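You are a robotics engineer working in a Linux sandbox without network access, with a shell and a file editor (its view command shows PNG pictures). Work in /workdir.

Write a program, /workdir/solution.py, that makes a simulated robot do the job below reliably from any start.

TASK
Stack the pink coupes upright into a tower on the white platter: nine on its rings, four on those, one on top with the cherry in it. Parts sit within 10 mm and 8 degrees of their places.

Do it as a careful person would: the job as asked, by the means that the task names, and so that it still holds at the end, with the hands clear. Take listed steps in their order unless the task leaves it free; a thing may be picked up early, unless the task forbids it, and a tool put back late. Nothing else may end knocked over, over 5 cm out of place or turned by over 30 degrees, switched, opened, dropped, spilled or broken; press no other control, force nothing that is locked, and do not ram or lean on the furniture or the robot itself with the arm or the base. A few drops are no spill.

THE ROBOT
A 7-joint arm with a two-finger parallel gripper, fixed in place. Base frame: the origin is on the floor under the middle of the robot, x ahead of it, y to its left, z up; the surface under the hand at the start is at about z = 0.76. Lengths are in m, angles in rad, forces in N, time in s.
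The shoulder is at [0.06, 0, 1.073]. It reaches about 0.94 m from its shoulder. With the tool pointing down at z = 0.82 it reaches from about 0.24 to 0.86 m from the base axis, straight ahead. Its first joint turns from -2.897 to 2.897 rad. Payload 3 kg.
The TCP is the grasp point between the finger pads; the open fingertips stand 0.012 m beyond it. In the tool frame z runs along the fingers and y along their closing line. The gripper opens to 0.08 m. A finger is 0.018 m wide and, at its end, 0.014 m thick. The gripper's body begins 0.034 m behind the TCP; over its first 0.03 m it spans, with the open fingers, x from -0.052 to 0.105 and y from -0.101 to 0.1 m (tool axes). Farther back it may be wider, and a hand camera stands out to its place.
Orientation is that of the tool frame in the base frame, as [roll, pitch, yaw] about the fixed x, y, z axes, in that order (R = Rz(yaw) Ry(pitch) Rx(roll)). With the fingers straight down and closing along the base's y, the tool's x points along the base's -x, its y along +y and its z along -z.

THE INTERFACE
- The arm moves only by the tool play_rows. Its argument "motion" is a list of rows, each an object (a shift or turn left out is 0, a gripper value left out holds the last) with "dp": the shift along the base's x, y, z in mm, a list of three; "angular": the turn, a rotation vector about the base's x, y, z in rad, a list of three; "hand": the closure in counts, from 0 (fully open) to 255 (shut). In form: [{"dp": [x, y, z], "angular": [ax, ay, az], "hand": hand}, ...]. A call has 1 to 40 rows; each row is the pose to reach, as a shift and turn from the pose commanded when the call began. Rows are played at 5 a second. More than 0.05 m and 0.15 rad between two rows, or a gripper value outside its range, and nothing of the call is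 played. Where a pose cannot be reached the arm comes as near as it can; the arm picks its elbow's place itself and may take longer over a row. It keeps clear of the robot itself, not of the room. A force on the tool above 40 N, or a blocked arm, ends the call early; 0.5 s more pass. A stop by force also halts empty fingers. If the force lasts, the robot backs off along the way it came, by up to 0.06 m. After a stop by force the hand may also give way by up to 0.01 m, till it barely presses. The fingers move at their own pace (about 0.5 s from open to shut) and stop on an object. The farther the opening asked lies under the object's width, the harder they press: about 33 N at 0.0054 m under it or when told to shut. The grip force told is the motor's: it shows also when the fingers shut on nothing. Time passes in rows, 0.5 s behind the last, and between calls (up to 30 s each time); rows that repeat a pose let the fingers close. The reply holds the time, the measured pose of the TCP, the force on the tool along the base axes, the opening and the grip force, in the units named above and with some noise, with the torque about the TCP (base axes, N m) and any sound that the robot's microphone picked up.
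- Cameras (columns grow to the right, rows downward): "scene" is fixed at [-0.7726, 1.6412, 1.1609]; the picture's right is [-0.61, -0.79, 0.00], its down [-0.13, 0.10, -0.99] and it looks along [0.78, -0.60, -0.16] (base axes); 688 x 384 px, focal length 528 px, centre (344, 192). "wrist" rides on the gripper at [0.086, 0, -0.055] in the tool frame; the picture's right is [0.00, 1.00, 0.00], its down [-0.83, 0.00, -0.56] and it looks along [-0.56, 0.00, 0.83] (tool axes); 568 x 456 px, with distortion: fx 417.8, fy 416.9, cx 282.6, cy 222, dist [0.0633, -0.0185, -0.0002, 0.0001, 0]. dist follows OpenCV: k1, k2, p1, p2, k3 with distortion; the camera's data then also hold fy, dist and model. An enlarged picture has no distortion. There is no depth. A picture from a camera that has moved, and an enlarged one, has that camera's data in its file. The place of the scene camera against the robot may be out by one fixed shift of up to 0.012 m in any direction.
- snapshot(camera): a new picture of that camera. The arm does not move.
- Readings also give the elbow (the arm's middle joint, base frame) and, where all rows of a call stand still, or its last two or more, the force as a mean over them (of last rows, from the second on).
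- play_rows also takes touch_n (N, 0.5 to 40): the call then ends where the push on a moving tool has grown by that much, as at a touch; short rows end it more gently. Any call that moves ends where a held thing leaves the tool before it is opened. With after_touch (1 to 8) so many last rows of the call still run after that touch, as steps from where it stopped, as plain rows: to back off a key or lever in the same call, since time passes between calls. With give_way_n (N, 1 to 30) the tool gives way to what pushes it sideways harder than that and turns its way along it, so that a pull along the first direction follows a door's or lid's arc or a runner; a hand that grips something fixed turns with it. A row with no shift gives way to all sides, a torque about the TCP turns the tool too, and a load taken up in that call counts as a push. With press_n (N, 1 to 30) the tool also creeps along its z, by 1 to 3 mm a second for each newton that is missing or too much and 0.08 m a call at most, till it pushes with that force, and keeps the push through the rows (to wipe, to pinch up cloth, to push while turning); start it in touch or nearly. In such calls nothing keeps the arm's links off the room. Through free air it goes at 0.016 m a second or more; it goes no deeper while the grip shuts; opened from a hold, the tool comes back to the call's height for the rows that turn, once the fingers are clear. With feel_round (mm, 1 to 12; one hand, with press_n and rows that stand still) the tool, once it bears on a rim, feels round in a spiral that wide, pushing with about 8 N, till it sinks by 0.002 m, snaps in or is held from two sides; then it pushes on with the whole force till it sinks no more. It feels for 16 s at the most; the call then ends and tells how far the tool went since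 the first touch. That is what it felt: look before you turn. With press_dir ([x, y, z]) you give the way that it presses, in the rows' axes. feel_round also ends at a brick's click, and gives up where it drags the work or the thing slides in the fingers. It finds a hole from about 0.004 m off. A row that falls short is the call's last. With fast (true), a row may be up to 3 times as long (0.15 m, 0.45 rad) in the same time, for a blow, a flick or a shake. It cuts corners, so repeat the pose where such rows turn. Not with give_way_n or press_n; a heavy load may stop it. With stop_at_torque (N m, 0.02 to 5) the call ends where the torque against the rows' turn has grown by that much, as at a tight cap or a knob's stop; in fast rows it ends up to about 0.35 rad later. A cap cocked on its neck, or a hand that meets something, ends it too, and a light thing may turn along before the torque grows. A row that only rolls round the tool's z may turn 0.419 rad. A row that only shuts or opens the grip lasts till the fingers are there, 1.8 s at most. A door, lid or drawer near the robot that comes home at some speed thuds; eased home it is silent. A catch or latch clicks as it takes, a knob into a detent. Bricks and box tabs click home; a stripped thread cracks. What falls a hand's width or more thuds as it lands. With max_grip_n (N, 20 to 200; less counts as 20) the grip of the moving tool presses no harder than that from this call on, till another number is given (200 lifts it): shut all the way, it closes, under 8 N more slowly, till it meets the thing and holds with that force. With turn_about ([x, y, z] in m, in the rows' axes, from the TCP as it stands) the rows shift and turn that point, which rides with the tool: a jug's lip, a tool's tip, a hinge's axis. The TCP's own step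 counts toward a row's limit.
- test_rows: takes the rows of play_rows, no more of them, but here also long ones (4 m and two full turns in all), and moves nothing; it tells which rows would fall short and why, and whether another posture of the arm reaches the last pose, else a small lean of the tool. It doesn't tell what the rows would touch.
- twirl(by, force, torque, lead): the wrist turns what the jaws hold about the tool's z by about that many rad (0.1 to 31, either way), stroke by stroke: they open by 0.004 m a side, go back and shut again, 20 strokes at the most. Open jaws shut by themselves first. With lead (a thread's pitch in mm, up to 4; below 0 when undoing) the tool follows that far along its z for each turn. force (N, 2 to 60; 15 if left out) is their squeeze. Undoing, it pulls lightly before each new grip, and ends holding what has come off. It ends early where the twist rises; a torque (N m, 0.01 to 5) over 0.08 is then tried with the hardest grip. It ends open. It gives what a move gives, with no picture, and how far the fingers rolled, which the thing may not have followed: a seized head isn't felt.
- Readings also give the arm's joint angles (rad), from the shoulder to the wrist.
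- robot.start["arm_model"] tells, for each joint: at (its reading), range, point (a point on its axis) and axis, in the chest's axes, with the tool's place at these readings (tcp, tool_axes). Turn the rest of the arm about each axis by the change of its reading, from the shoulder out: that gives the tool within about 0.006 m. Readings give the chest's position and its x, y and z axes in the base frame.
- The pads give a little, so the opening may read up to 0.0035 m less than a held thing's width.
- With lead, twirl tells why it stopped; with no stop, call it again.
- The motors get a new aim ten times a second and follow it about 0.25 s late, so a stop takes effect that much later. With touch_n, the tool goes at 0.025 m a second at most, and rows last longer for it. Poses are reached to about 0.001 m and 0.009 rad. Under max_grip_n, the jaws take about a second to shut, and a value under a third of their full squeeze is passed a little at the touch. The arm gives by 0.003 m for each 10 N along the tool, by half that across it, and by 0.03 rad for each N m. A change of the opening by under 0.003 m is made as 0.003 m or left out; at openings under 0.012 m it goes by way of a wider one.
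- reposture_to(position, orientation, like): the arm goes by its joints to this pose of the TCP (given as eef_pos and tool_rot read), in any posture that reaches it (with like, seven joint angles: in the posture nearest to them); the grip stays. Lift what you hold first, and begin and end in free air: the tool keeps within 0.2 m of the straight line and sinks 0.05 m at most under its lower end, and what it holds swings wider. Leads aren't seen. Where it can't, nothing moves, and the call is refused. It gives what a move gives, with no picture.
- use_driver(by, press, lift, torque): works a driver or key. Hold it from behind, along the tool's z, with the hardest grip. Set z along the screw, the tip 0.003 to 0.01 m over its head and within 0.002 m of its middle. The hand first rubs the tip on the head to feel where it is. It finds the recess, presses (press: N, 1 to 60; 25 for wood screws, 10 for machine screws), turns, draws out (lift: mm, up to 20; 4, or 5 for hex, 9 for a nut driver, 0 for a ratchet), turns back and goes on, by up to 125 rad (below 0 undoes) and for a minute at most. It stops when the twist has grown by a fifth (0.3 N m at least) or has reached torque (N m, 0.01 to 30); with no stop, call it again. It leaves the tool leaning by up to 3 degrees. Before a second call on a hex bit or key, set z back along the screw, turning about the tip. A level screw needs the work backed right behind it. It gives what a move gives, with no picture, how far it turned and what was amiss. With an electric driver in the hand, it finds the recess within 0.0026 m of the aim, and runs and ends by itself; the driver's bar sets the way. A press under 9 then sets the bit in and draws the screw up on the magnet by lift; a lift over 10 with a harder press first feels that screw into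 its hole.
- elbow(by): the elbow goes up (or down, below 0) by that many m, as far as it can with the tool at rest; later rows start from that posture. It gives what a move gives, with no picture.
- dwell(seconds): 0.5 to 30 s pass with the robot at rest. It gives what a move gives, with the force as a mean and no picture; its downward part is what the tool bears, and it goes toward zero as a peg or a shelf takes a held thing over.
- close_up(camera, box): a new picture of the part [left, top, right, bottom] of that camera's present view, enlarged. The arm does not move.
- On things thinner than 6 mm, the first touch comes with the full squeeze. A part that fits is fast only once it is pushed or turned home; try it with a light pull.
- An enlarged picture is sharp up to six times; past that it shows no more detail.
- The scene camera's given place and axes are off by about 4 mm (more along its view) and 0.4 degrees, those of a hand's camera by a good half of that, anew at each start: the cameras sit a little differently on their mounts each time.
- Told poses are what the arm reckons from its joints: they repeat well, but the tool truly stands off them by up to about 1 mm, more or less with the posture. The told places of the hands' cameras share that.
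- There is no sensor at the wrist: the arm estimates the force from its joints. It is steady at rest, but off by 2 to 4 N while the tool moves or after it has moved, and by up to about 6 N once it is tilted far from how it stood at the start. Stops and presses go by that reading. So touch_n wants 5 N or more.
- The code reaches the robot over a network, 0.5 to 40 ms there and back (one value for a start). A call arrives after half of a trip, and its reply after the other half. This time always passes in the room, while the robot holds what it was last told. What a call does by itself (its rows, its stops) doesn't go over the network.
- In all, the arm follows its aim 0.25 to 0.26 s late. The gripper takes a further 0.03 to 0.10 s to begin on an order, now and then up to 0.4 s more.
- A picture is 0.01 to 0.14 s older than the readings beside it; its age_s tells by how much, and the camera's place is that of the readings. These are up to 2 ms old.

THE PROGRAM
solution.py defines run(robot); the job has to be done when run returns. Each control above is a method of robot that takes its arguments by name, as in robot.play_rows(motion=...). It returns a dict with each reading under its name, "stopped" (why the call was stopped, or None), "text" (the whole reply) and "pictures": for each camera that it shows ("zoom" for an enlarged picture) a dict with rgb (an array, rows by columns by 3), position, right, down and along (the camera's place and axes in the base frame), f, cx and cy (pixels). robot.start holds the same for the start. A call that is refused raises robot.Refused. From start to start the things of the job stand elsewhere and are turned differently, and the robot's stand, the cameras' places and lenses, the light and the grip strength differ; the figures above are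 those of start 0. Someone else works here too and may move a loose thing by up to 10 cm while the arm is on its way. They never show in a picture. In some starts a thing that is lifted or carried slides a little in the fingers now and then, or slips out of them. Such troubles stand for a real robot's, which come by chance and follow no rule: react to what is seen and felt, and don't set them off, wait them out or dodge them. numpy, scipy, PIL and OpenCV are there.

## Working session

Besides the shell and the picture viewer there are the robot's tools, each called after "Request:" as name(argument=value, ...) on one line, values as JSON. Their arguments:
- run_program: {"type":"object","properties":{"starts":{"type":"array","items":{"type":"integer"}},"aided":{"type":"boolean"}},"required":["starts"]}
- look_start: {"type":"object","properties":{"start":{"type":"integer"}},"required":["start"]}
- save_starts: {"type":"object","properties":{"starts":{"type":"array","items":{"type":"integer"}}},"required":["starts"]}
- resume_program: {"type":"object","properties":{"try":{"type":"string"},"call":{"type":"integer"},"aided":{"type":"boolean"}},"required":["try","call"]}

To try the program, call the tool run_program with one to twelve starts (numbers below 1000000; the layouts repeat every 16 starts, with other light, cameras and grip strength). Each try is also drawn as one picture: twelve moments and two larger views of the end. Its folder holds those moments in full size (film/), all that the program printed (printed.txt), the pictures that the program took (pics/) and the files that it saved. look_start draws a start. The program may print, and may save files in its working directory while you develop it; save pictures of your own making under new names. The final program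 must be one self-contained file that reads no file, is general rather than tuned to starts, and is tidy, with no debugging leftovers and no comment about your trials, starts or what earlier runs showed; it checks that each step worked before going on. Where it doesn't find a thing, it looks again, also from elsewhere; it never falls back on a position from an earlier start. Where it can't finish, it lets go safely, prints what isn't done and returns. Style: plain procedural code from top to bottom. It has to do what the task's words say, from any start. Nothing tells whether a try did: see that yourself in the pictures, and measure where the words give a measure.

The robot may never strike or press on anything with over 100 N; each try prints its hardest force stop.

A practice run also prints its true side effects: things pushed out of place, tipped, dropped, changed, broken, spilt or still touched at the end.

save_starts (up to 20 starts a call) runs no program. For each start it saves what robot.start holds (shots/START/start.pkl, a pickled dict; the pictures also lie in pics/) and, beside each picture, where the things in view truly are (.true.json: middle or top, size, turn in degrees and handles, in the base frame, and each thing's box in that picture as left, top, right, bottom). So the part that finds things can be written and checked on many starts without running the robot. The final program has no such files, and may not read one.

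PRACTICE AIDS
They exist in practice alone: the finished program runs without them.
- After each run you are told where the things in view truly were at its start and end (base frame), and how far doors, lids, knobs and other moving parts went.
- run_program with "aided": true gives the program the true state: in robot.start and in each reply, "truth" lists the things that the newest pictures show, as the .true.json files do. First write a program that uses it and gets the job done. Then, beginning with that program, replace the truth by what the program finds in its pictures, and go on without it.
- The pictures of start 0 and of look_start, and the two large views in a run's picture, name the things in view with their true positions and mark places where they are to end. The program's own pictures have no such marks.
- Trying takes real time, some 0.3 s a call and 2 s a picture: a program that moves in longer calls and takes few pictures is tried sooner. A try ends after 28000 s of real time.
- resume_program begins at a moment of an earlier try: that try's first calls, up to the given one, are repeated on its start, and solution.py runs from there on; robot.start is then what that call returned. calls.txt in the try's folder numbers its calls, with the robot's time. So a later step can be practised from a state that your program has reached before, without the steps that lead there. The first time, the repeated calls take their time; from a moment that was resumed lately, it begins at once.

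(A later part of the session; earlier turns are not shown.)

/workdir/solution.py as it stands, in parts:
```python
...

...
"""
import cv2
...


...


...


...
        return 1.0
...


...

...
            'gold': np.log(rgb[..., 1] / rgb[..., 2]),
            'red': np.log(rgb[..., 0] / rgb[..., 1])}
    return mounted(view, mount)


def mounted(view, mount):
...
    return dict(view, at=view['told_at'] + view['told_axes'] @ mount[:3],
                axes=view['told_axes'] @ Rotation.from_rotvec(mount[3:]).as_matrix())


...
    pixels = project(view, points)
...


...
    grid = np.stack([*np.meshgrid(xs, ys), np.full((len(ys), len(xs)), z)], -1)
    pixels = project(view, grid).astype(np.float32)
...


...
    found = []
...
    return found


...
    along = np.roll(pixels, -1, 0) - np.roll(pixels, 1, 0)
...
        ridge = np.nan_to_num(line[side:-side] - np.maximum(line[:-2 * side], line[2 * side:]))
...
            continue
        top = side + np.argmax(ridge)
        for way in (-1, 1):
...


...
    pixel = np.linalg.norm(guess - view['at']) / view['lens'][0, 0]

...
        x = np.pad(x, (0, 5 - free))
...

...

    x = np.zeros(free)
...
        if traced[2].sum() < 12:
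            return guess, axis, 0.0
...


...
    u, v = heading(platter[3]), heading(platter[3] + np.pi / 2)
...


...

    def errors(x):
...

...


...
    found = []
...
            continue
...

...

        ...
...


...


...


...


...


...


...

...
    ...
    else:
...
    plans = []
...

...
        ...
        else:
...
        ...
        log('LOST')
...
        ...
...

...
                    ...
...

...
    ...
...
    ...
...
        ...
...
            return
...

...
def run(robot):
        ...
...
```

View /workdir/tmp/a.png

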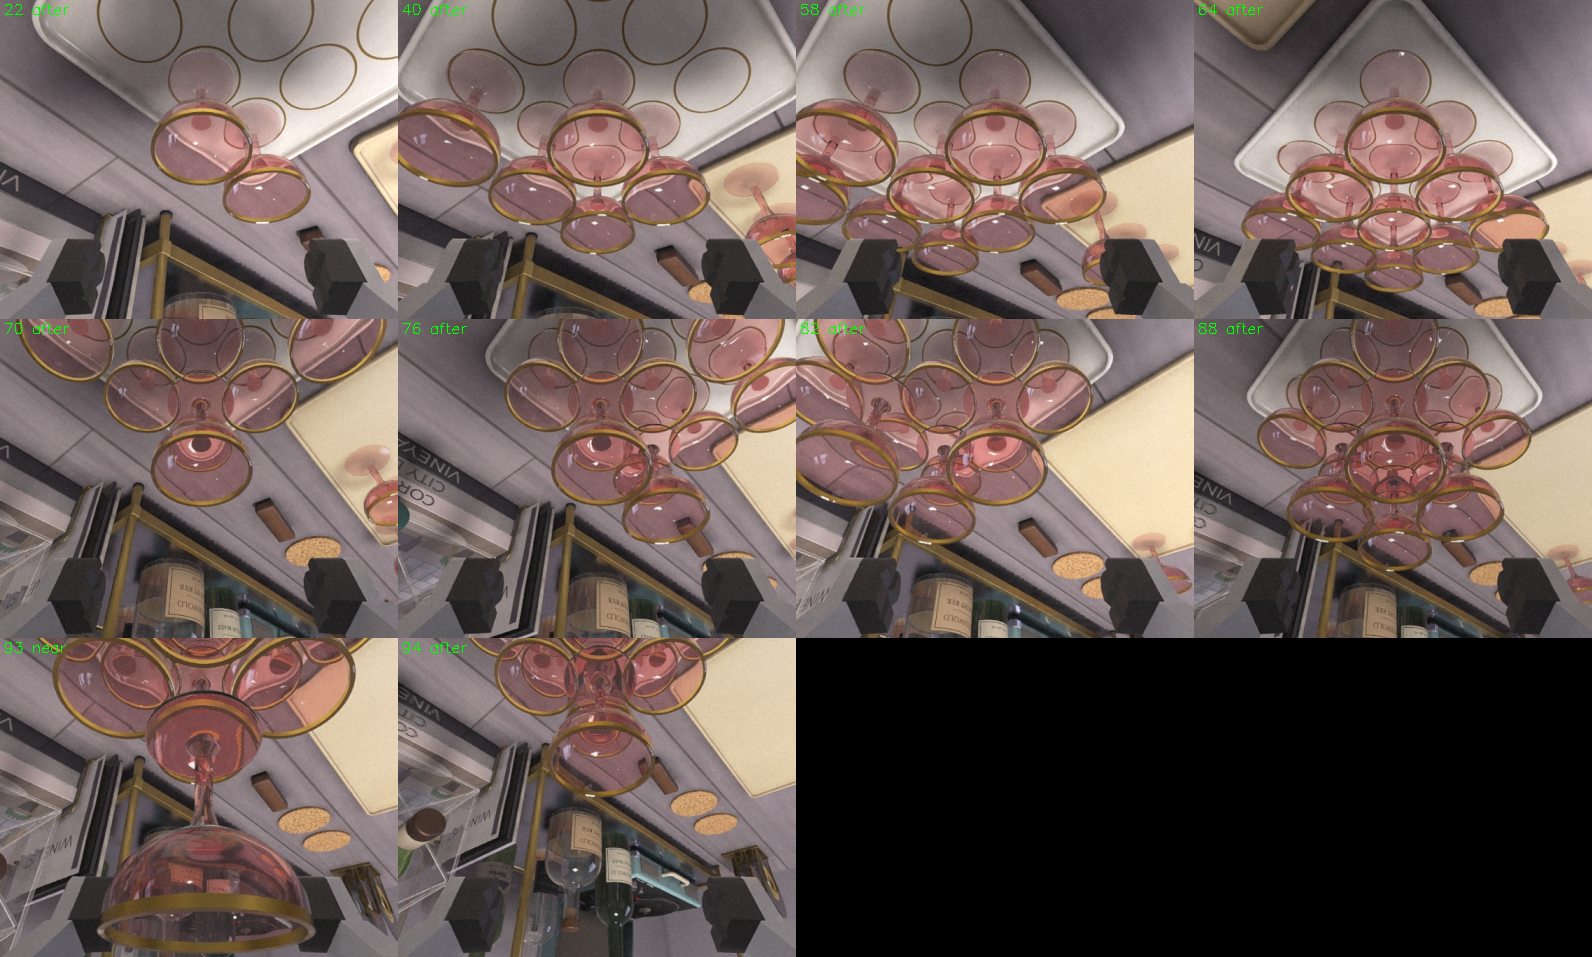

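```bash
cd /workdir
cat > src/main.py <<'E'
"""Builds a 9-4-1 tower of coupes on the ringed platter and puts the cherry into the top coupe.

Everything is found with the hand camera: the platter by its gold rings, the coupes by the gold
band at their rims, the cherry by its colour. A tool pose is (place, face, lean): the closing line
is always level, face is the direction in which the camera looks, and lean tips the fingers that way.
"""
import cv2
import numpy as np
from scipy.ndimage import map_coordinates, maximum_filter
from scipy.optimize import least_squares
from scipy.spatial.transform import Rotation

UP = np.array([0.0, 0.0, 1.0])
SHOULDER = np.array([0.06, 0.0, 1.073])
WRIST_RANGE = (0.235, 0.692)  # comfortable distances of the wrist from the shoulder

FLOOR = 0.765  # inside of the trays and of the platter
RING_RADIUS = 0.0286
RING_PITCH = 0.064
TOWER_PITCH = 0.066  # leaves 4 mm between the bowls
LAYER = 0.0845
BOWL_RADIUS = 0.031
BAND_RADIUS = 0.0300  # a coupe's place is the middle of its gold band
BAND_HEIGHT = 0.0818
RIM_OVER_BAND = 0.0025
CHERRY_RADIUS = 0.0105

GRIP_DEPTH = 0.006  # of the TCP under the band
COUPE_OPENING = 0.074
CHERRY_OPENING = 0.030
FINGERTIP = 0.012


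# ---------------------------------------------------------------- geometry

def wrap(angle):
    return (angle + np.pi) % (2 * np.pi) - np.pi


def heading(angle):
    return np.array([np.cos(angle), np.sin(angle), 0.0])


def azimuth(place):
    return np.arctan2(place[1] - SHOULDER[1], place[0] - SHOULDER[0])


def apart(a, b):
    """Distance as seen from above."""
    return np.linalg.norm((np.asarray(a) - b)[..., :2], axis=-1)


def at_height(place, z):
    return np.array([place[0], place[1], z])


def circle(centre, radius, axis=UP, count=72):
    first = np.cross(axis, [0.0, 1.0, 0.0] if abs(axis[2]) > 0.7 else UP)
    first /= np.linalg.norm(first)
    turn = np.arange(count)[:, None] * 2 * np.pi / count
    return centre + radius * (np.cos(turn) * first + np.sin(turn) * np.cross(axis, first))


def tool_axes(face, lean):
    x = -heading(face) * np.cos(lean) - UP * np.sin(lean)
    z = heading(face) * np.sin(lean) - UP * np.cos(lean)
    return np.column_stack([x, np.cross(z, x), z])


def reach_margin(place, face, lean):
    """How far the wrist stays inside its comfortable range at this pose."""
    fingers = tool_axes(face, lean)[:, 2]
    arm = place - 0.207 * fingers - SHOULDER
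    along = arm @ fingers
    stretch = np.hypot(along, np.sqrt(arm @ arm - along ** 2) - 0.088)
    return min(stretch - WRIST_RANGE[0], WRIST_RANGE[1] - stretch)


def hand_outline(opening):
    """Points on the lower outline of fingers, palm and camera, in tool axes."""
    fingers = [(x, side * (opening / 2 + out), z) for x in (-0.009, 0, 0.009) for side in (-1, 1)
               for out, z in ((0, FINGERTIP), (0.014, FINGERTIP), (0.016, -0.008), (0.026, -0.022))]
    palm = [(x, y, -0.034) for x in (-0.03, 0.03) for y in np.linspace(-0.1, 0.1, 9)]
    camera = [(x, y, -0.04) for x in (0.07, 0.105) for y in (-0.018, 0.018)]
    return np.array(fingers + palm + camera)


def clearance(place, face, lean, opening, coupes):
    """Least gap between the hand and the given standing coupes."""
    if not len(coupes):
        return 1.0
    points = (place + hand_outline(opening) @ tool_axes(face, lean).T)[:, None]
    coupes = np.array(coupes)
    return np.maximum(apart(points, coupes) - BOWL_RADIUS, points[..., 2] - coupes[:, 2] - RIM_OVER_BAND).min()


# ---------------------------------------------------------------- pictures

def make_view(picture, mount):
    rgb = cv2.GaussianBlur(picture['rgb'].astype(np.float32), (0, 0), 0.7) + 12
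    axes = np.column_stack([picture['right'], picture['down'], picture['along']])
    view = {'told_at': np.array(picture['position'], float),
            'told_axes': Rotation.from_matrix(axes).as_matrix(),
            'lens': np.array([[picture['f'], 0, picture['cx']],
                              [0, picture.get('fy', picture['f']), picture['cy']], [0, 0, 1]], float),
            'dist': np.array(picture.get('dist', np.zeros(5)), float),
            'gold': np.log(rgb[..., 1] / rgb[..., 2]),
            'red': np.log(rgb[..., 0] / rgb[..., 1])}
    return mounted(view, mount)


def mounted(view, mount):
    """The view with the camera's mounting error (shift and turn in its own axes) taken out."""
    return dict(view, at=view['told_at'] + view['told_axes'] @ mount[:3],
                axes=view['told_axes'] @ Rotation.from_rotvec(mount[3:]).as_matrix())


def project(view, points):
    local = (points - view['at']) @ view['axes']
    depth = np.maximum(local[..., 2], 1e-3)
    x, y = np.clip(local[..., 0] / depth, -1.3, 1.3), np.clip(local[..., 1] / depth, -1.3, 1.3)
    k1, k2, p1, p2, k3 = view['dist']
    r2 = x * x + y * y
    gain = 1 + r2 * (k1 + r2 * (k2 + r2 * k3))
    bent = np.stack([x * gain + 2 * p1 * x * y + p2 * (r2 + 2 * x * x),
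                     y * gain + 2 * p2 * x * y + p1 * (r2 + 2 * y * y)], -1)
    return bent * np.diag(view['lens'])[:2] + view['lens'][:2, 2]


def rays(view, pixels):
    flat = cv2.undistortPoints(np.array(pixels, float).reshape(-1, 1, 2), view['lens'], view['dist'])[:, 0]
    ways = np.column_stack([flat, np.ones(len(flat))]) @ view['axes'].T
    return ways / np.linalg.norm(ways, axis=1, keepdims=True)


def on_plane(view, pixels, z):
    ways = rays(view, pixels)
    return view['at'] + ways * ((z - view['at'][2]) / np.minimum(ways[:, 2], -0.05))[:, None]


def sample(image, pixels):
    return map_coordinates(image, [pixels[..., 1], pixels[..., 0]], order=1, cval=np.nan)


def in_plain_view(view, points):
    """Which points lie in the picture, above the part that the fingers cover."""
    rows, columns = view['gold'].shape
    pixels = project(view, points)
    return np.all((pixels > 4) & (pixels < [columns - 4, 0.7 * rows]), axis=-1)


def plan_view(view, z, cell):
    """The gold layer as seen from above on the plane at height z, with the place of each cell."""
    rows, columns = view['gold'].shape
    pixels = [(u, v) for u in np.linspace(0, columns - 1, 7) for v in np.linspace(0, rows - 1, 7)]
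    seen = np.clip(on_plane(view, pixels, z)[:, :2], view['at'][:2] - 0.6, view['at'][:2] + 0.6)
    xs, ys = (np.arange(low - 0.02, high + 0.02, cell) for low, high in zip(seen.min(0), seen.max(0)))
    grid = np.stack([*np.meshgrid(xs, ys), np.full((len(ys), len(xs)), z)], -1)
    pixels = project(view, grid).astype(np.float32)
    return grid, cv2.remap(view['gold'], pixels[..., 0], pixels[..., 1], cv2.INTER_LINEAR, borderValue=np.nan)


def gold_circles(view, z, radius, contrast, least):
    """Middles of the level gold circles of this radius at height z, the plainest first."""
    cell, flank, count = 0.0015, 0.0045, 32
    grid, gold = plan_view(view, z, cell)
    rows, columns = gold.shape
    pad = int((radius + flank) / cell) + 2
    gold = np.pad(gold, pad, constant_values=np.nan)
    votes = np.zeros((rows, columns), np.float32)
    for way in circle(0, 1, count=count):
        shifts = [pad + np.round(way[:2] * r / cell).astype(int) for r in (radius - flank, radius, radius + flank)]
        inner, line, outer = (gold[dy:dy + rows, dx:dx + columns] for dx, dy in shifts)
        votes += np.fmin(np.fmax((line - np.maximum(inner, outer)) / contrast, 0), 1) / count
    best = (votes == maximum_filter(votes, 13)) & (votes > least)
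    found = []
    for place in grid[best][np.argsort(-votes[best])]:
        if all(apart(place, other) > radius for other in found):
            found.append(place)
    return found


def trace(view, curve, width, search, contrast):
    """Finds the middle of a gold line beside each point of a closed curve: (pixels, normals, found)."""
    pixels = project(view, curve)
    along = np.roll(pixels, -1, 0) - np.roll(pixels, 1, 0)
    normals = along[:, ::-1] * [1, -1] / np.maximum(np.linalg.norm(along, axis=1, keepdims=True), 1e-6)
    scales = view['lens'][0, 0] / np.maximum(np.linalg.norm(curve - view['at'], axis=1), 0.03)
    found = np.zeros(len(curve), bool)
    for k, scale in enumerate(scales):
        side = int(1.4 * width * scale) + 4
        reach = int(2 * search * scale) + 2 + side
        steps = np.arange(-reach, reach + 1) / 2
        line = sample(view['gold'], pixels[k] + steps[:, None] * normals[k])
        ridge = np.nan_to_num(line[side:-side] - np.maximum(line[:-2 * side], line[2 * side:]))
        if ridge.max() < contrast:
            continue
        top = side + np.argmax(ridge)
        for way in (-1, 1):
            slope = line[top::way][:side + 1]
            level = (slope[0] + slope[-1]) / 2
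            j = np.argmax(slope < level)
            edge = steps[top] + way * (j - (level - slope[j]) / (slope[j - 1] - slope[j])) / 2
            pixels[k] += edge / 2 * normals[k]
        found[k] = np.isfinite(pixels[k]).all()
    return pixels, normals, found


def misfit(view, curve, traced):
    pixels, normals, found = traced
    return np.sum((project(view, curve) - pixels) * normals, axis=1)[found]


def fit_band(view, guess, free, axis=UP, search=0.004):
    """Fits a coupe's band: (middle, axis, share seen). free: 2 its place, 3 also height, 5 also tilt."""
    across = circle(0, 1, axis, 4)[:2]
    band = circle(0, BAND_RADIUS, axis)
    pixel = np.linalg.norm(guess - view['at']) / view['lens'][0, 0]

    def pose(x):
        x = np.pad(x, (0, 5 - free))
        return guess + x[:3], Rotation.from_rotvec(x[3:] @ across).as_matrix()

    def curve(x):
        middle, turn = pose(x)
        return middle + band @ turn.T

    x = np.zeros(free)
    for reach in (search, 0.003, 0.002, 0.001):
        traced = trace(view, curve(x), 0.004, reach, 0.05)
        if traced[2].sum() < 12:
            return guess, axis, 0.0
        x = least_squares(lambda x: misfit(view, curve(x), traced), x, loss='cauchy',
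                          f_scale=max(0.6, reach / 6 / pixel), x_scale=[0.001, 0.001, 0.001, 0.03, 0.03][:free]).x
    middle, turn = pose(x)
    return middle, turn @ axis, np.sum(np.abs(misfit(view, curve(x), traced)) < max(1.0, 0.0005 / pixel)) / len(band)


def standing_coupes(view, floor):
    found = []
    for guess in gold_circles(view, floor + BAND_HEIGHT, BAND_RADIUS, 0.1, 0.33):
        place, _, share = fit_band(view, guess, 2)
        free_place, _, free_share = fit_band(view, place, 3)
        if max(share, free_share) > 0.38 and abs(free_place[2] - place[2]) < 0.015:
            found.append(place)
    return found


def ring_middles(platter):
    """platter is (x, y, z, turn)."""
    u, v = heading(platter[3]), heading(platter[3] + np.pi / 2)
    return np.array([platter[:3] + RING_PITCH * (i * u + j * v) for i in (-1, 0, 1) for j in (-1, 0, 1)])


def spot_platter(view):
    rings = np.array(gold_circles(view, FLOOR, RING_RADIUS, 0.04, 0.35)[:30])
    best, most = None, 6
    for middle in rings:
        for other in rings[np.abs(apart(rings, middle) - RING_PITCH) < 0.004]:
            platter = np.append(middle, np.arctan2(other[1] - middle[1], other[0] - middle[0]))
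            count = sum(apart(rings, ring).min() < 0.006 for ring in ring_middles(platter))
            if count > most:
                best, most = platter, count
    return best


def fit_platter(views, platter):
    """Fits the platter and the camera's mounting error to the rings: (platter, mount, share seen)."""
    def pairs(x):
        rings = [circle(middle, RING_RADIUS, count=36) for middle in ring_middles(x[:4])]
        return [(view, ring) for view in (mounted(view, x[4:]) for view in views) for ring in rings]

    def errors(x):
        return np.concatenate([misfit(view, ring, line) for (view, ring), line in zip(pairs(x), traced)])

    x = np.append(platter, np.zeros(6))
    spread = np.array([0.001] * 3 + [0.002] * 3)
    for search in (0.005, 0.003, 0.002, 0.001):
        traced = [trace(view, ring, 0.0016, search, 0.025) for view, ring in pairs(x)]
        x = least_squares(lambda x: np.append(errors(x), x[4:] / spread), x, loss='soft_l1', x_scale=0.001).x
    return x[:4], x[4:], np.sum(np.abs(errors(x)) < 1.5) / (36 * len(traced))


def cherries(view, z):
    """Places of the deep red balls of a cherry's size with their middle at height z, the best first."""
    mask = cv2.morphologyEx((view['red'] > 0.75).astype(np.uint8), cv2.MORPH_OPEN, np.ones((3, 3), np.uint8))
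    found = []
    for outline in cv2.findContours(mask, cv2.RETR_EXTERNAL, cv2.CHAIN_APPROX_NONE)[0]:
        outline = outline[:, 0].astype(float)
        guess = on_plane(view, outline.mean(0), z)[0]
        size = CHERRY_RADIUS * view['lens'][0, 0] / np.linalg.norm(guess - view['at'])
        if not 0.4 < cv2.contourArea(outline.astype(np.float32)) / (np.pi * size ** 2) < 2.2 or size < 5:
            continue
        ways = rays(view, outline)

        def off_ball(xy):
            return np.linalg.norm(np.cross(ways, at_height(xy, z) - view['at']), axis=1) - CHERRY_RADIUS

        xy = least_squares(off_ball, guess[:2], loss='cauchy', f_scale=0.001, x_scale=0.001).x
        roundness = np.mean(np.abs(off_ball(xy)) < 0.0018)
        if roundness > 0.6:
            found.append((roundness, at_height(xy, z)))
    return [place for _, place in sorted(found, key=lambda item: -item[0])]


def room_on_tray(view, cherry):
    """A function that tells how far points near the cherry lie from the edge of the tray."""
    cell = 0.001
    grid, gold = plan_view(view, cherry[2] - 0.003, cell)
    around = np.abs(apart(grid, cherry) - 0.024) < 0.004
    tray, table = np.nanmedian(gold[around]), np.nanpercentile(gold, 3)
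    edge = ((gold < (tray + table) / 2) & (apart(grid, cherry) > 0.018)).astype(np.uint8)
    edge = cv2.morphologyEx(edge, cv2.MORPH_OPEN, np.ones((7, 7), np.uint8))
    room = cv2.distanceTransform(1 - edge, cv2.DIST_L2, 5) * cell
    return lambda points: np.nan_to_num(sample(room, (points - grid[0, 0])[:, :2] / cell))


# ---------------------------------------------------------------- moving

def tool_pose(job):
    """(place, axes) of the tool."""
    reading = job['reading']
    return np.array(reading['eef_pos']), Rotation.from_euler('xyz', reading['tool_rot']).as_matrix()


def face_at(place, face):
    """The same direction, counted within the range of the arm's last joint."""
    return azimuth(place) + wrap(face - azimuth(place) - np.pi / 4) + np.pi / 4


def tool_angles(job):
    place, axes = tool_pose(job)
    face = face_at(place, np.arctan2(-axes[0, 1], axes[1, 1]))
    return face, np.arctan2(axes[:, 2] @ heading(face), -axes[2, 2])


def safe_height(job, place, hang):
    """Height of the TCP at which something that hangs this far under it clears coupes and tower."""
    z = job['floor'] + LAYER
    for coupe in job['placed'].values():
        z = max(z, coupe[2] + RIM_OVER_BAND - 0.6 * max(0.0, apart(place, coupe) - 0.16))
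    return z + hang + 0.02


def move(job, target, face=None, lean=None, step=0.03, hang=None, **options):
    """One smooth move, by step m a row on average; with hang it keeps a safe height. False if stopped."""
    start, axes = tool_pose(job)
    face0, lean0 = tool_angles(job)
    face = face0 if face is None else face_at(target, face)
    lean = lean0 if lean is None else lean
    count = max(np.linalg.norm(target - start) / step, np.hypot(face - face0, lean - lean0) / 0.09)
    rows = []
    for share in (1 - np.cos(np.linspace(0, np.pi, min(int(count) + 3, 40))[1:])) / 2:
        place = start + share * (target - start)
        if hang is not None:
            place[2] = max(place[2], safe_height(job, place, hang))
        turn = tool_axes(face0 + share * (face - face0), lean0 + share * (lean - lean0)) @ axes.T
        rows.append({'dp': (1000 * (place - start)).tolist(), 'angular': Rotation.from_matrix(turn).as_rotvec().tolist()})
    job['reading'] = job['robot'].play_rows(motion=rows + rows[-1:], **options)
    return not job['reading']['stopped']


def travel(job, target, face, lean, hang=0.03):
    """Up, across at a safe height, and down to the target. False if stopped."""
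    start, _ = tool_pose(job)
    clear = safe_height(job, start, hang)
    if start[2] < clear - 0.002 and not move(job, at_height(start, clear), step=0.015):
        return False
    above = at_height(target, max(target[2], safe_height(job, target, hang)))
    if not move(job, above, face, lean, step=0.025, hang=hang):
        return False
    return above[2] - target[2] < 0.002 or move(job, target, face, lean, step=0.015)


def set_opening(job, opening):
    hand = int(round(np.clip(255 * (1 - opening / 0.08), 0, 255)))
    job['reading'] = job['robot'].play_rows(motion=[{'hand': hand}] * 2, max_grip_n=20)


def look(job):
    return make_view(job['robot'].snapshot(camera='wrist')['pictures']['wrist'], job['mount'])


def look_from(job, place, face, lean):
    if not travel(job, place, face, lean):
        raise RuntimeError('the arm was stopped on its way: ' + job['reading']['stopped'])
    return look(job)


def look_out(job, direction, radius=0.38):
    """A wide view of the table in this direction from the robot."""
    return look_from(job, SHOULDER + radius * heading(direction) + 0.09 * UP, direction, 0.0)


# ---------------------------------------------------------------- finding things

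def find_platter(job):
    """Finds the empty platter, measures it from several sides and lays out the tower on it."""
    first = azimuth(tool_pose(job)[0])
    for turn in (0, 0.4, -0.4, -0.8, 0.8, 0, 1.2, 0.4, -0.4, -1.2, 0):
        platter = spot_platter(look_out(job, np.clip(first + turn, -2.2, 2.2)))
        if platter is None:
            continue
        ahead = azimuth(platter)
        views = [look_from(job, platter[:3] - back * heading(ahead + side) + height * UP, ahead + side, lean)
                 for side, lean, back, height in ((0, 0, 0.09, 0.25), (0.9, 0, 0.07, 0.2), (0, -0.3, 0.03, 0.2),
                                                  (-0.9, 0, 0.07, 0.2), (0, 0.15, 0.09, 0.15))]
        platter, mount, share = fit_platter(views, platter)
        if share > 0.85:
            break
    else:
        raise RuntimeError('the platter was not found')
    face = min(platter[3] + np.pi / 4 + np.arange(4) * np.pi / 2, key=lambda angle: abs(wrap(angle - ahead)))
    u, v = heading(face + np.pi / 4), heading(face - np.pi / 4)
    spots = []
    for layer, side in enumerate((3, 2, 1)):
        steps = np.arange(side) - (side - 1) / 2
        far_first = sorted(((i, j) for i in steps for j in steps), key=lambda ij: -sum(ij))
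        spots += [platter[:3] + TOWER_PITCH * (i * u + j * v) + (BAND_HEIGHT + layer * LAYER) * UP for i, j in far_first]
    job.update(platter=platter, mount=mount, floor=platter[2], face=face, spots=spots)


def off_tower(job, place):
    return all(apart(place, coupe) > 0.04 for coupe in job['placed'].values())


def note_coupes(job, view):
    """Brings the list of loose standing coupes up to date with this view."""
    seen = [place for place in standing_coupes(view, job['floor']) if off_tower(job, place)]
    hidden = [place for place in job['loose'] if all(apart(place, other) > 0.04 for other in seen)
              and not (in_plain_view(view, circle(place, BAND_RADIUS)).all() and apart(place, view['at']) < 0.3)]
    job['loose'] = seen + hidden


def survey(job):
    """Looks over the table on both sides of the platter till all coupes that are left are known."""
    job['loose'] = []
    for radius, turns in ((0.38, (0.3, 0.65, -0.3, -0.65)), (0.46, (-1.0, -0.5, 0, 0.5, 1.0)), (0.32, (1.3, 0.8, 0.2, -0.2, -0.8, -1.3))):
        for turn in turns:
            note_coupes(job, look_out(job, azimuth(job['platter']) + turn, radius))
        if len(job['loose']) + len(job['placed']) >= len(job['spots']):
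            return


# ---------------------------------------------------------------- coupes

def grip_place(coupe, face, lean):
    return coupe + GRIP_DEPTH * tool_axes(face, lean)[:, 2]


def plan_grip(job, coupe, spot):
    """(fault, face, lean) of the best grip that takes this coupe to this spot; fault is 0 if nothing is tight."""
    others = [other for other in job['loose'] + list(job['placed'].values()) if apart(other, coupe) > 0.02]
    plans = []
    for lean in np.radians([10, 15, 5, 20, 0, 25, 30]):
        at_spot = min(reach_margin(spot + lift * UP, job['face'], lean) for lift in (0, 0.1))
        for turn in np.radians(np.arange(-70, 71, 5)):
            face = azimuth(coupe) + turn
            reach = min(at_spot, *(reach_margin(coupe + lift * UP, face, lean) for lift in (0, 0.1)))
            gap = clearance(grip_place(coupe, face, lean), face, lean, COUPE_OPENING, others)
            fault = max(0, -reach) + 3 * max(0, 0.005 - gap)
            plans.append((fault, 0.004 * abs(turn) + 0.03 * abs(lean - np.radians(10)) - min(gap, 0.012), face, lean))
    fault, _, face, lean = min(plans)
    return fault, face, lean


def choose_coupe(job, spot):
    """The nearest loose coupe that can be gripped freely: (coupe, face, lean)."""
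    plans = []
    for coupe in sorted(job['loose'], key=lambda place: apart(place, SHOULDER)):
        fault, face, lean = plan_grip(job, coupe, spot)
        plans.append((fault, coupe, face, lean))
        if fault == 0:
            break
    return min(plans, key=lambda plan: plan[0])[1:]


def holding_coupe(job):
    return job['reading']['gripper_width'] > 0.055 and job['reading']['grasp_force'] > 5


def back_off(job, opening=COUPE_OPENING):
    """Opens the fingers and draws them out along their length."""
    set_opening(job, opening)
    job['home'] = None
    place, axes = tool_pose(job)
    move(job, place - 0.03 * axes[:, 2], step=0.008)


def take_coupe(job, coupe, face, lean):
    """Grips the coupe if it stands still where it was seen. Returns its axis as the camera sees it in tool axes."""
    set_opening(job, COUPE_OPENING)
    view = look_from(job, coupe + 0.045 * UP, face, lean)
    found, _, share = fit_band(view, coupe, 3)
    if share < 0.5 or apart(found, coupe) > 0.004 or abs(found[2] - coupe[2]) > 0.008:
        return None
    if move(job, grip_place(found, face, lean), face, lean, step=0.004, touch_n=7):
        between, axis, share = fit_band(look(job), found, 5)
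        if share > 0.3 and np.linalg.norm(between - found) < 0.004:
            upright = axis @ tool_pose(job)[1] - UP @ tool_pose(job)[1]
            set_opening(job, 0)
            if holding_coupe(job):
                job['home'] = (tool_pose(job)[0], face, lean)
                return found, upright
    back_off(job)
    return None


def held_band(job, held):
    """Measures the held coupe anew, as it may have slid. False if its band is not seen."""
    place, axes = tool_pose(job)
    view = look(job)
    axis = axes @ held['axis']
    for shift in (0, 0.005, 0.01):
        middle, seen_axis, share = fit_band(view, place + axes @ held['middle'] - shift * UP, 5, axis)
        if share > 0.33:
            held.update(middle=(middle - place) @ axes, axis=seen_axis @ axes, view=view)
            return True
    return False


def pose_for(job, held, spot):
    """(place, face, lean) of the tool that puts the held coupe upright on the spot."""
    axis = held['axis'] - held['bias']
    lean = np.arctan2(-axis[0], -axis[2])
    axes = tool_axes(job['face'], lean)
    tilt = at_height(axes @ axis, 0)
    return spot - axes @ held['middle'] + 0.03 * tilt, job['face'], lean


def support_in_place(job, view, spot):
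    """Whether the rings or rims that the coupe is to stand on are seen where they are expected."""
    if spot[2] < job['floor'] + LAYER:
        lines = [(circle(middle, RING_RADIUS), 0.0016) for middle in ring_middles(job['platter'])]
    else:
        lines = [(circle(coupe, BAND_RADIUS), 0.004) for coupe in job['placed'].values() if abs(spot[2] - LAYER - coupe[2]) < 0.01]
    matches = [np.sum(np.abs(misfit(view, curve, trace(view, curve, width, 0.003, 0.04))) < 3) for curve, width in lines]
    return max(matches) >= 22


def put_back(job):
    """Stands whatever is held back where it was taken from."""
    place, face, lean = job['home']
    if travel(job, place + 0.025 * UP, face, lean, hang=0.08):
        move(job, place, face, lean, step=0.002, touch_n=6)
    back_off(job)


def place_coupe(job, held, spot):
    """Carries the held coupe to the spot and stands it there. False if that did not come about."""
    place, face, lean = pose_for(job, held, spot)
    above = at_height(place, safe_height(job, place, 0.08))
    if not travel(job, above - 0.03 * heading(face), face, lean, hang=0.08) or not held_band(job, held):
        return False
    if not support_in_place(job, held['view'], spot):
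        return False
    place, face, lean = pose_for(job, held, spot)
    if not travel(job, at_height(place, above[2]), face, lean, hang=0.07):
        return False
    if not move(job, place + 0.032 * UP, face, lean, step=0.006, touch_n=7) or not held_band(job, held):
        return False
    place, face, lean = pose_for(job, held, spot)
    if not move(job, place + 0.008 * UP, face, lean, step=0.003, touch_n=7):
        return False
    move(job, place, face, lean, step=0.001, touch_n=6)
    if not holding_coupe(job) or tool_pose(job)[0][2] - place[2] > 0.0025:
        return False
    back_off(job)
    return True


def look_at_coupe(job, coupe, face, lean):
    return look_from(job, coupe + 0.1 * UP - 0.03 * heading(face), face, lean)


def stack_coupe(job, index):
    """One attempt to fill this spot of the tower."""
    spot = job['spots'][index]
    coupe, face, lean = choose_coupe(job, spot)
    job['loose'] = [other for other in job['loose'] if other is not coupe]
    note_coupes(job, look_at_coupe(job, coupe, face, lean))
    if not any(apart(other, coupe) < 0.02 for other in job['loose']):
        return
    coupe = min(job['loose'], key=lambda other: apart(other, coupe))
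    _, face, lean = plan_grip(job, coupe, spot)
    taken = take_coupe(job, coupe, face, lean)
    if taken is None:
        return
    place, axes = tool_pose(job)
    held = {'middle': (taken[0] - place) @ axes, 'axis': UP @ axes + taken[1], 'bias': taken[1]}
    if place_coupe(job, held, spot):
        job['loose'] = [other for other in job['loose'] if other is not coupe]
        job['placed'][index] = spot
        found, _, share = fit_band(look_at_coupe(job, spot, job['face'], min(lean, 0.2)), spot, 3)
        log('placed', index, (found - spot) * 1000, share)
        if share > 0.5 and np.linalg.norm(found - spot) < 0.004:
            job['placed'][index] = found
        else:
            raise RuntimeError('a coupe does not stand where it was put')
    elif holding_coupe(job):
        log('PUT BACK')
        put_back(job)
    else:
        log('LOST')
        print('A coupe slipped out of the fingers.')
        job['home'] = None
        set_opening(job, COUPE_OPENING)


def build_tower(job):
    for _ in range(60):
        empty = [index for index in range(len(job['spots'])) if index not in job['placed']]
        if not empty:
            return
        if not job['loose']:
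            survey(job)
        if not job['loose']:
            raise RuntimeError('no further standing coupe was found')
        stack_coupe(job, empty[0])
    raise RuntimeError('too many attempts failed')


# ---------------------------------------------------------------- cherry

def loose_cherries(job, view):
    return [place for place in cherries(view, job['floor'] + CHERRY_RADIUS) if off_tower(job, place)]


def find_cherry(job):
    """Looks for the cherry till two close views agree on its place: (place, view)."""
    for radius, turn in [(0.36, turn) for turn in (-0.4, 0.4, 0.8, 0, -0.8)] + [(0.48, turn) for turn in np.arange(-1.2, 1.3, 0.4)]:
        for cherry in loose_cherries(job, look_out(job, azimuth(job['platter']) + turn, radius))[:3]:
            if reach_margin(cherry + 0.1 * UP, azimuth(cherry), 0.2) < -0.03 and apart(cherry, SHOULDER) > 0.5:
                continue
            for _ in range(4):
                view = look_from(job, cherry + 0.09 * UP, azimuth(cherry), 0.0)
                seen = sorted(loose_cherries(job, view), key=lambda place: apart(place, cherry))
                if not seen:
                    break
                moved, cherry = apart(seen[0], cherry), seen[0]
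                if moved < 0.002:
                    return cherry, view
    raise RuntimeError('the cherry was not found')


def take_cherry(job, cherry, view, attempt):
    """Grips the cherry lightly, with the fingers clear of the tray's lip."""
    room = room_on_tray(view, cherry)
    place = cherry + (FINGERTIP - 0.004) * UP
    tips = hand_outline(CHERRY_OPENING)
    tips = tips[tips[:, 2] == FINGERTIP]

    def merit(turn):
        face = azimuth(cherry) + turn
        gap = clearance(place, face, 0.0, CHERRY_OPENING, list(job['placed'].values()))
        return min(room(place + tips @ tool_axes(face, 0.0).T).min(), gap, 0.02) - 0.001 * abs(turn)

    turns = sorted(np.radians(np.arange(-90, 91, 15)), key=merit, reverse=True)
    face = azimuth(cherry) + turns[attempt % 3]
    log('cherry turns', np.degrees(turns[:3]), [merit(t) for t in turns[:3]])
    set_opening(job, CHERRY_OPENING)
    seen = [other for other in loose_cherries(job, look_from(job, place + 0.04 * UP, face, 0.0)) if apart(other, cherry) < 0.004]
    if not seen:
        return False
    place = at_height(seen[0], place[2])
    if move(job, place + 0.012 * UP, face, 0.0, step=0.004, touch_n=7) and move(job, place, face, 0.0, step=0.0012, touch_n=6):
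        for opening in np.arange(0.0200, 0.017, -0.0004):
            set_opening(job, 0.025)
            set_opening(job, opening)
            if job['reading']['grasp_force'] > 1.5:
                job['home'] = (place, face, 0.0)
                return True
    back_off(job, CHERRY_OPENING)
    return False


def cherry_in_coupe(job, coupe):
    view = look_from(job, coupe + 0.09 * UP, azimuth(coupe), 0.0)
    rest = coupe - 0.0155 * UP
    log('in coupe', [(c - rest) * 1000 for c in cherries(view, rest[2])])
    return any(apart(place, rest) < 0.015 for place in cherries(view, rest[2]))


def add_cherry(job):
    top = job['placed'][len(job['spots']) - 1]
    for attempt in range(8):
        if not take_cherry(job, *find_cherry(job), attempt):
            continue
        # The fingers cannot open inside the bowl, so their tips stay just over the rim.
        release = top + (RIM_OVER_BAND + FINGERTIP + 0.002) * UP
        carried = travel(job, release + 0.02 * UP, azimuth(top), 0.0, hang=0.02) and job['reading']['grasp_force'] > 0.7
        if carried:
            move(job, release, step=0.003, touch_n=6)
        back_off(job, 0.026)
        if carried and cherry_in_coupe(job, top):
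            job['cherry_done'] = True
            return
        log('CHERRY LOST')
    raise RuntimeError('the cherry could not be brought into the top coupe')


# ---------------------------------------------------------------- the job

def run(robot):
    job = {'robot': robot, 'reading': robot.start, 'mount': np.zeros(6), 'floor': FLOOR,
           'loose': [], 'placed': {}, 'home': None, 'cherry_done': False}
    try:
        find_platter(job)
        build_tower(job)
        add_cherry(job)
        print('The tower stands, with the cherry in the top coupe.')
    except (RuntimeError, robot.Refused) as trouble:
        print(f'Not done: {trouble}. {len(job["placed"])} of 14 coupes are stacked, and the cherry is not in the top one.')
        if job['home'] is not None:
            put_back(job)
    direction = azimuth(tool_pose(job)[0])
    travel(job, SHOULDER + 0.38 * heading(direction) + 0.09 * UP, direction, 0.0)
E
cat > src/dev.py <<'E'


# ======== development logger (not in the final program)
import pickle as _pk, sys as _sys, traceback as _tb
_L = []; _T = []; _last = {}
def log(*a):
    with np.printoptions(precision=3, suppress=True, linewidth=200):
        _T.append('## ' + ' '.join(str(round(x, 4) if isinstance(x, float) else x) for x in a))
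def _where():
    f = _sys._getframe(2); names = []
    while f and len(names) < 4:
        if f.f_code.co_name not in ('move', 'look', 'call', 'run', '_run', 'build_tower', '<listcomp>', '<module>'): names.append(f.f_code.co_name)
        if f.f_code.co_name == 'run': break
        f = f.f_back
    return '<'.join(names[:3])
class _Proxy:
    def __init__(s, r): s.r = r; s.start = r.start; s.Refused = r.Refused; s.n = 0
    def __getattr__(s, name):
        def call(**k):
            w = _where(); s.n += 1
            r = getattr(s.r, name)(**k)
            if r['pictures']:
                _L.append(dict(tag=w, n=s.n, pic=list(r['pictures'].values())[0], truth=r.get('truth'), r=dict(_last), mount=_J.get('job', {}).get('mount')))
                _T.append(f'{s.n} pic {len(_L)-1} {w}')
            elif 'eef_pos' in r:
                _last.update({a: b for a, b in r.items() if a not in ('pictures', 'truth', 'text')})
                heard = [l for l in r['text'].split('\n') if l.startswith('heard')]
                _T.append(f"{s.n} {w} t{r['time']} p{r['eef_pos']} F{r['contact_force']} w{r['gripper_width']} g{r['grasp_force']} q{np.round(r['joint angles'], 2).tolist()} {'STOP ' + r['stopped'][:90] if r['stopped'] else ''} {heard or ''}")
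            else: _T.append(f"{s.n} {w} {name} {r['text'][:200]}")
            return r
        return call
_J = {}
_look = look
def look(job):
    _J['job'] = job
    return _look(job)
_run = run
def run(robot):
    try: _run(_Proxy(robot))
    finally:
        open('log.txt', 'w').write('\n'.join(_T) + '\n')
        for l in _L: l['pic'] = {a: b for a, b in l['pic'].items() if a != 'rgb'}
        _pk.dump(_L, open('log.pkl', 'wb'))
        _pk.dump({a: b for a, b in _J.get('job', {}).items() if a not in ('robot', 'reading')}, open('job.pkl', 'wb'))
E
cat > build.sh <<'E'
#!/bin/bash
cd /workdir
if [ "$1" = dev ]; then cat src/main.py src/dev.py > solution.py; else grep -v '^ *log(' src/main.py > solution.py; fi
python3 -m py_compile solution.py && wc -l solution.py
E
chmod +x build.sh; ./build.sh dev
cat > tmp/t3.py <<'E'
import sys,pickle,time; sys.path.insert(0,'src')
from main import *
np.set_printoptions(precision=2,suppress=True,linewidth=200)
for s in (0,1,2,3,4,6,13,14):
    L=pickle.load(open(f'runs/005_start{s}/log.pkl','rb'))
    V=[make_view(l['pic'],np.zeros(6)) for l in L[:10]]
    p,m,q=fit_platter(V[5:],spot_platter(V[4]))
    out=[]
    for l in L:
        v=make_view(l['pic'],m); C=[t['centre'] for t in l['truth'] if 'cherry' in t['name']]
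        if l['tag'] in('survey','cherry') :
            for c in cherries(v,p[2]+.0105): out.append((l['tag'][0],((c-C[0])[:2]*1000).round(1).tolist() if C else 'x'))
    E=[];Z=[]
    for l in L:
        v=make_view(l['pic'],m)
        if l['tag']=='hover': c=fit_band(v,at_height(l['r']['eef_pos'],p[2]+BAND_HEIGHT),3); E.append((c[0][2]-p[2]-BAND_HEIGHT)*1000 if c[2]>.6 else np.nan)
        if l['tag']=='gripped': c=fit_band(v,at_height(l['r']['eef_pos'],p[2]+BAND_HEIGHT),5); Z.append([(c[0][2]-p[2]-BAND_HEIGHT)*1000,c[2]])
    print(s,round(q,2),'z hover %.2f %.2f'%(np.nanmean(E),np.nanstd(E)),'grip',np.mean(Z,0),np.std(Z,0),np.min(Z,0)[1],out)
E
python3 tmp/t3.py
```

```text
761 solution.py
0 0.99 z hover 0.68 0.20 grip [0.46 0.66] [0.23 0.03] 0.6111111111111112 []
1 1.0 z hover 0.17 0.33 grip [-0.07  0.63] [0.19 0.04] 0.5694444444444444 []
2 0.99 z hover 0.32 0.42 grip [0.11 0.61] [0.24 0.09] 0.5277777777777778 []
3 0.99 z hover 0.49 0.24 grip [0.02 0.5 ] [0.19 0.02] 0.4722222222222222 []
4 1.0 z hover 0.35 0.31 grip [0.07 0.62] [0.15 0.03] 0.5555555555555556 []
6 1.0 z hover 0.42 0.27 grip [0.28 0.53] [0.16 0.03] 0.4861111111111111 []
13 1.0 z hover 0.35 0.24 grip [0.01 0.54] [0.22 0.07] 0.4583333333333333 []
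14 1.0 z hover 0.46 0.31 grip [0.32 0.63] [0.28 0.12] 0.5277777777777778 []
```

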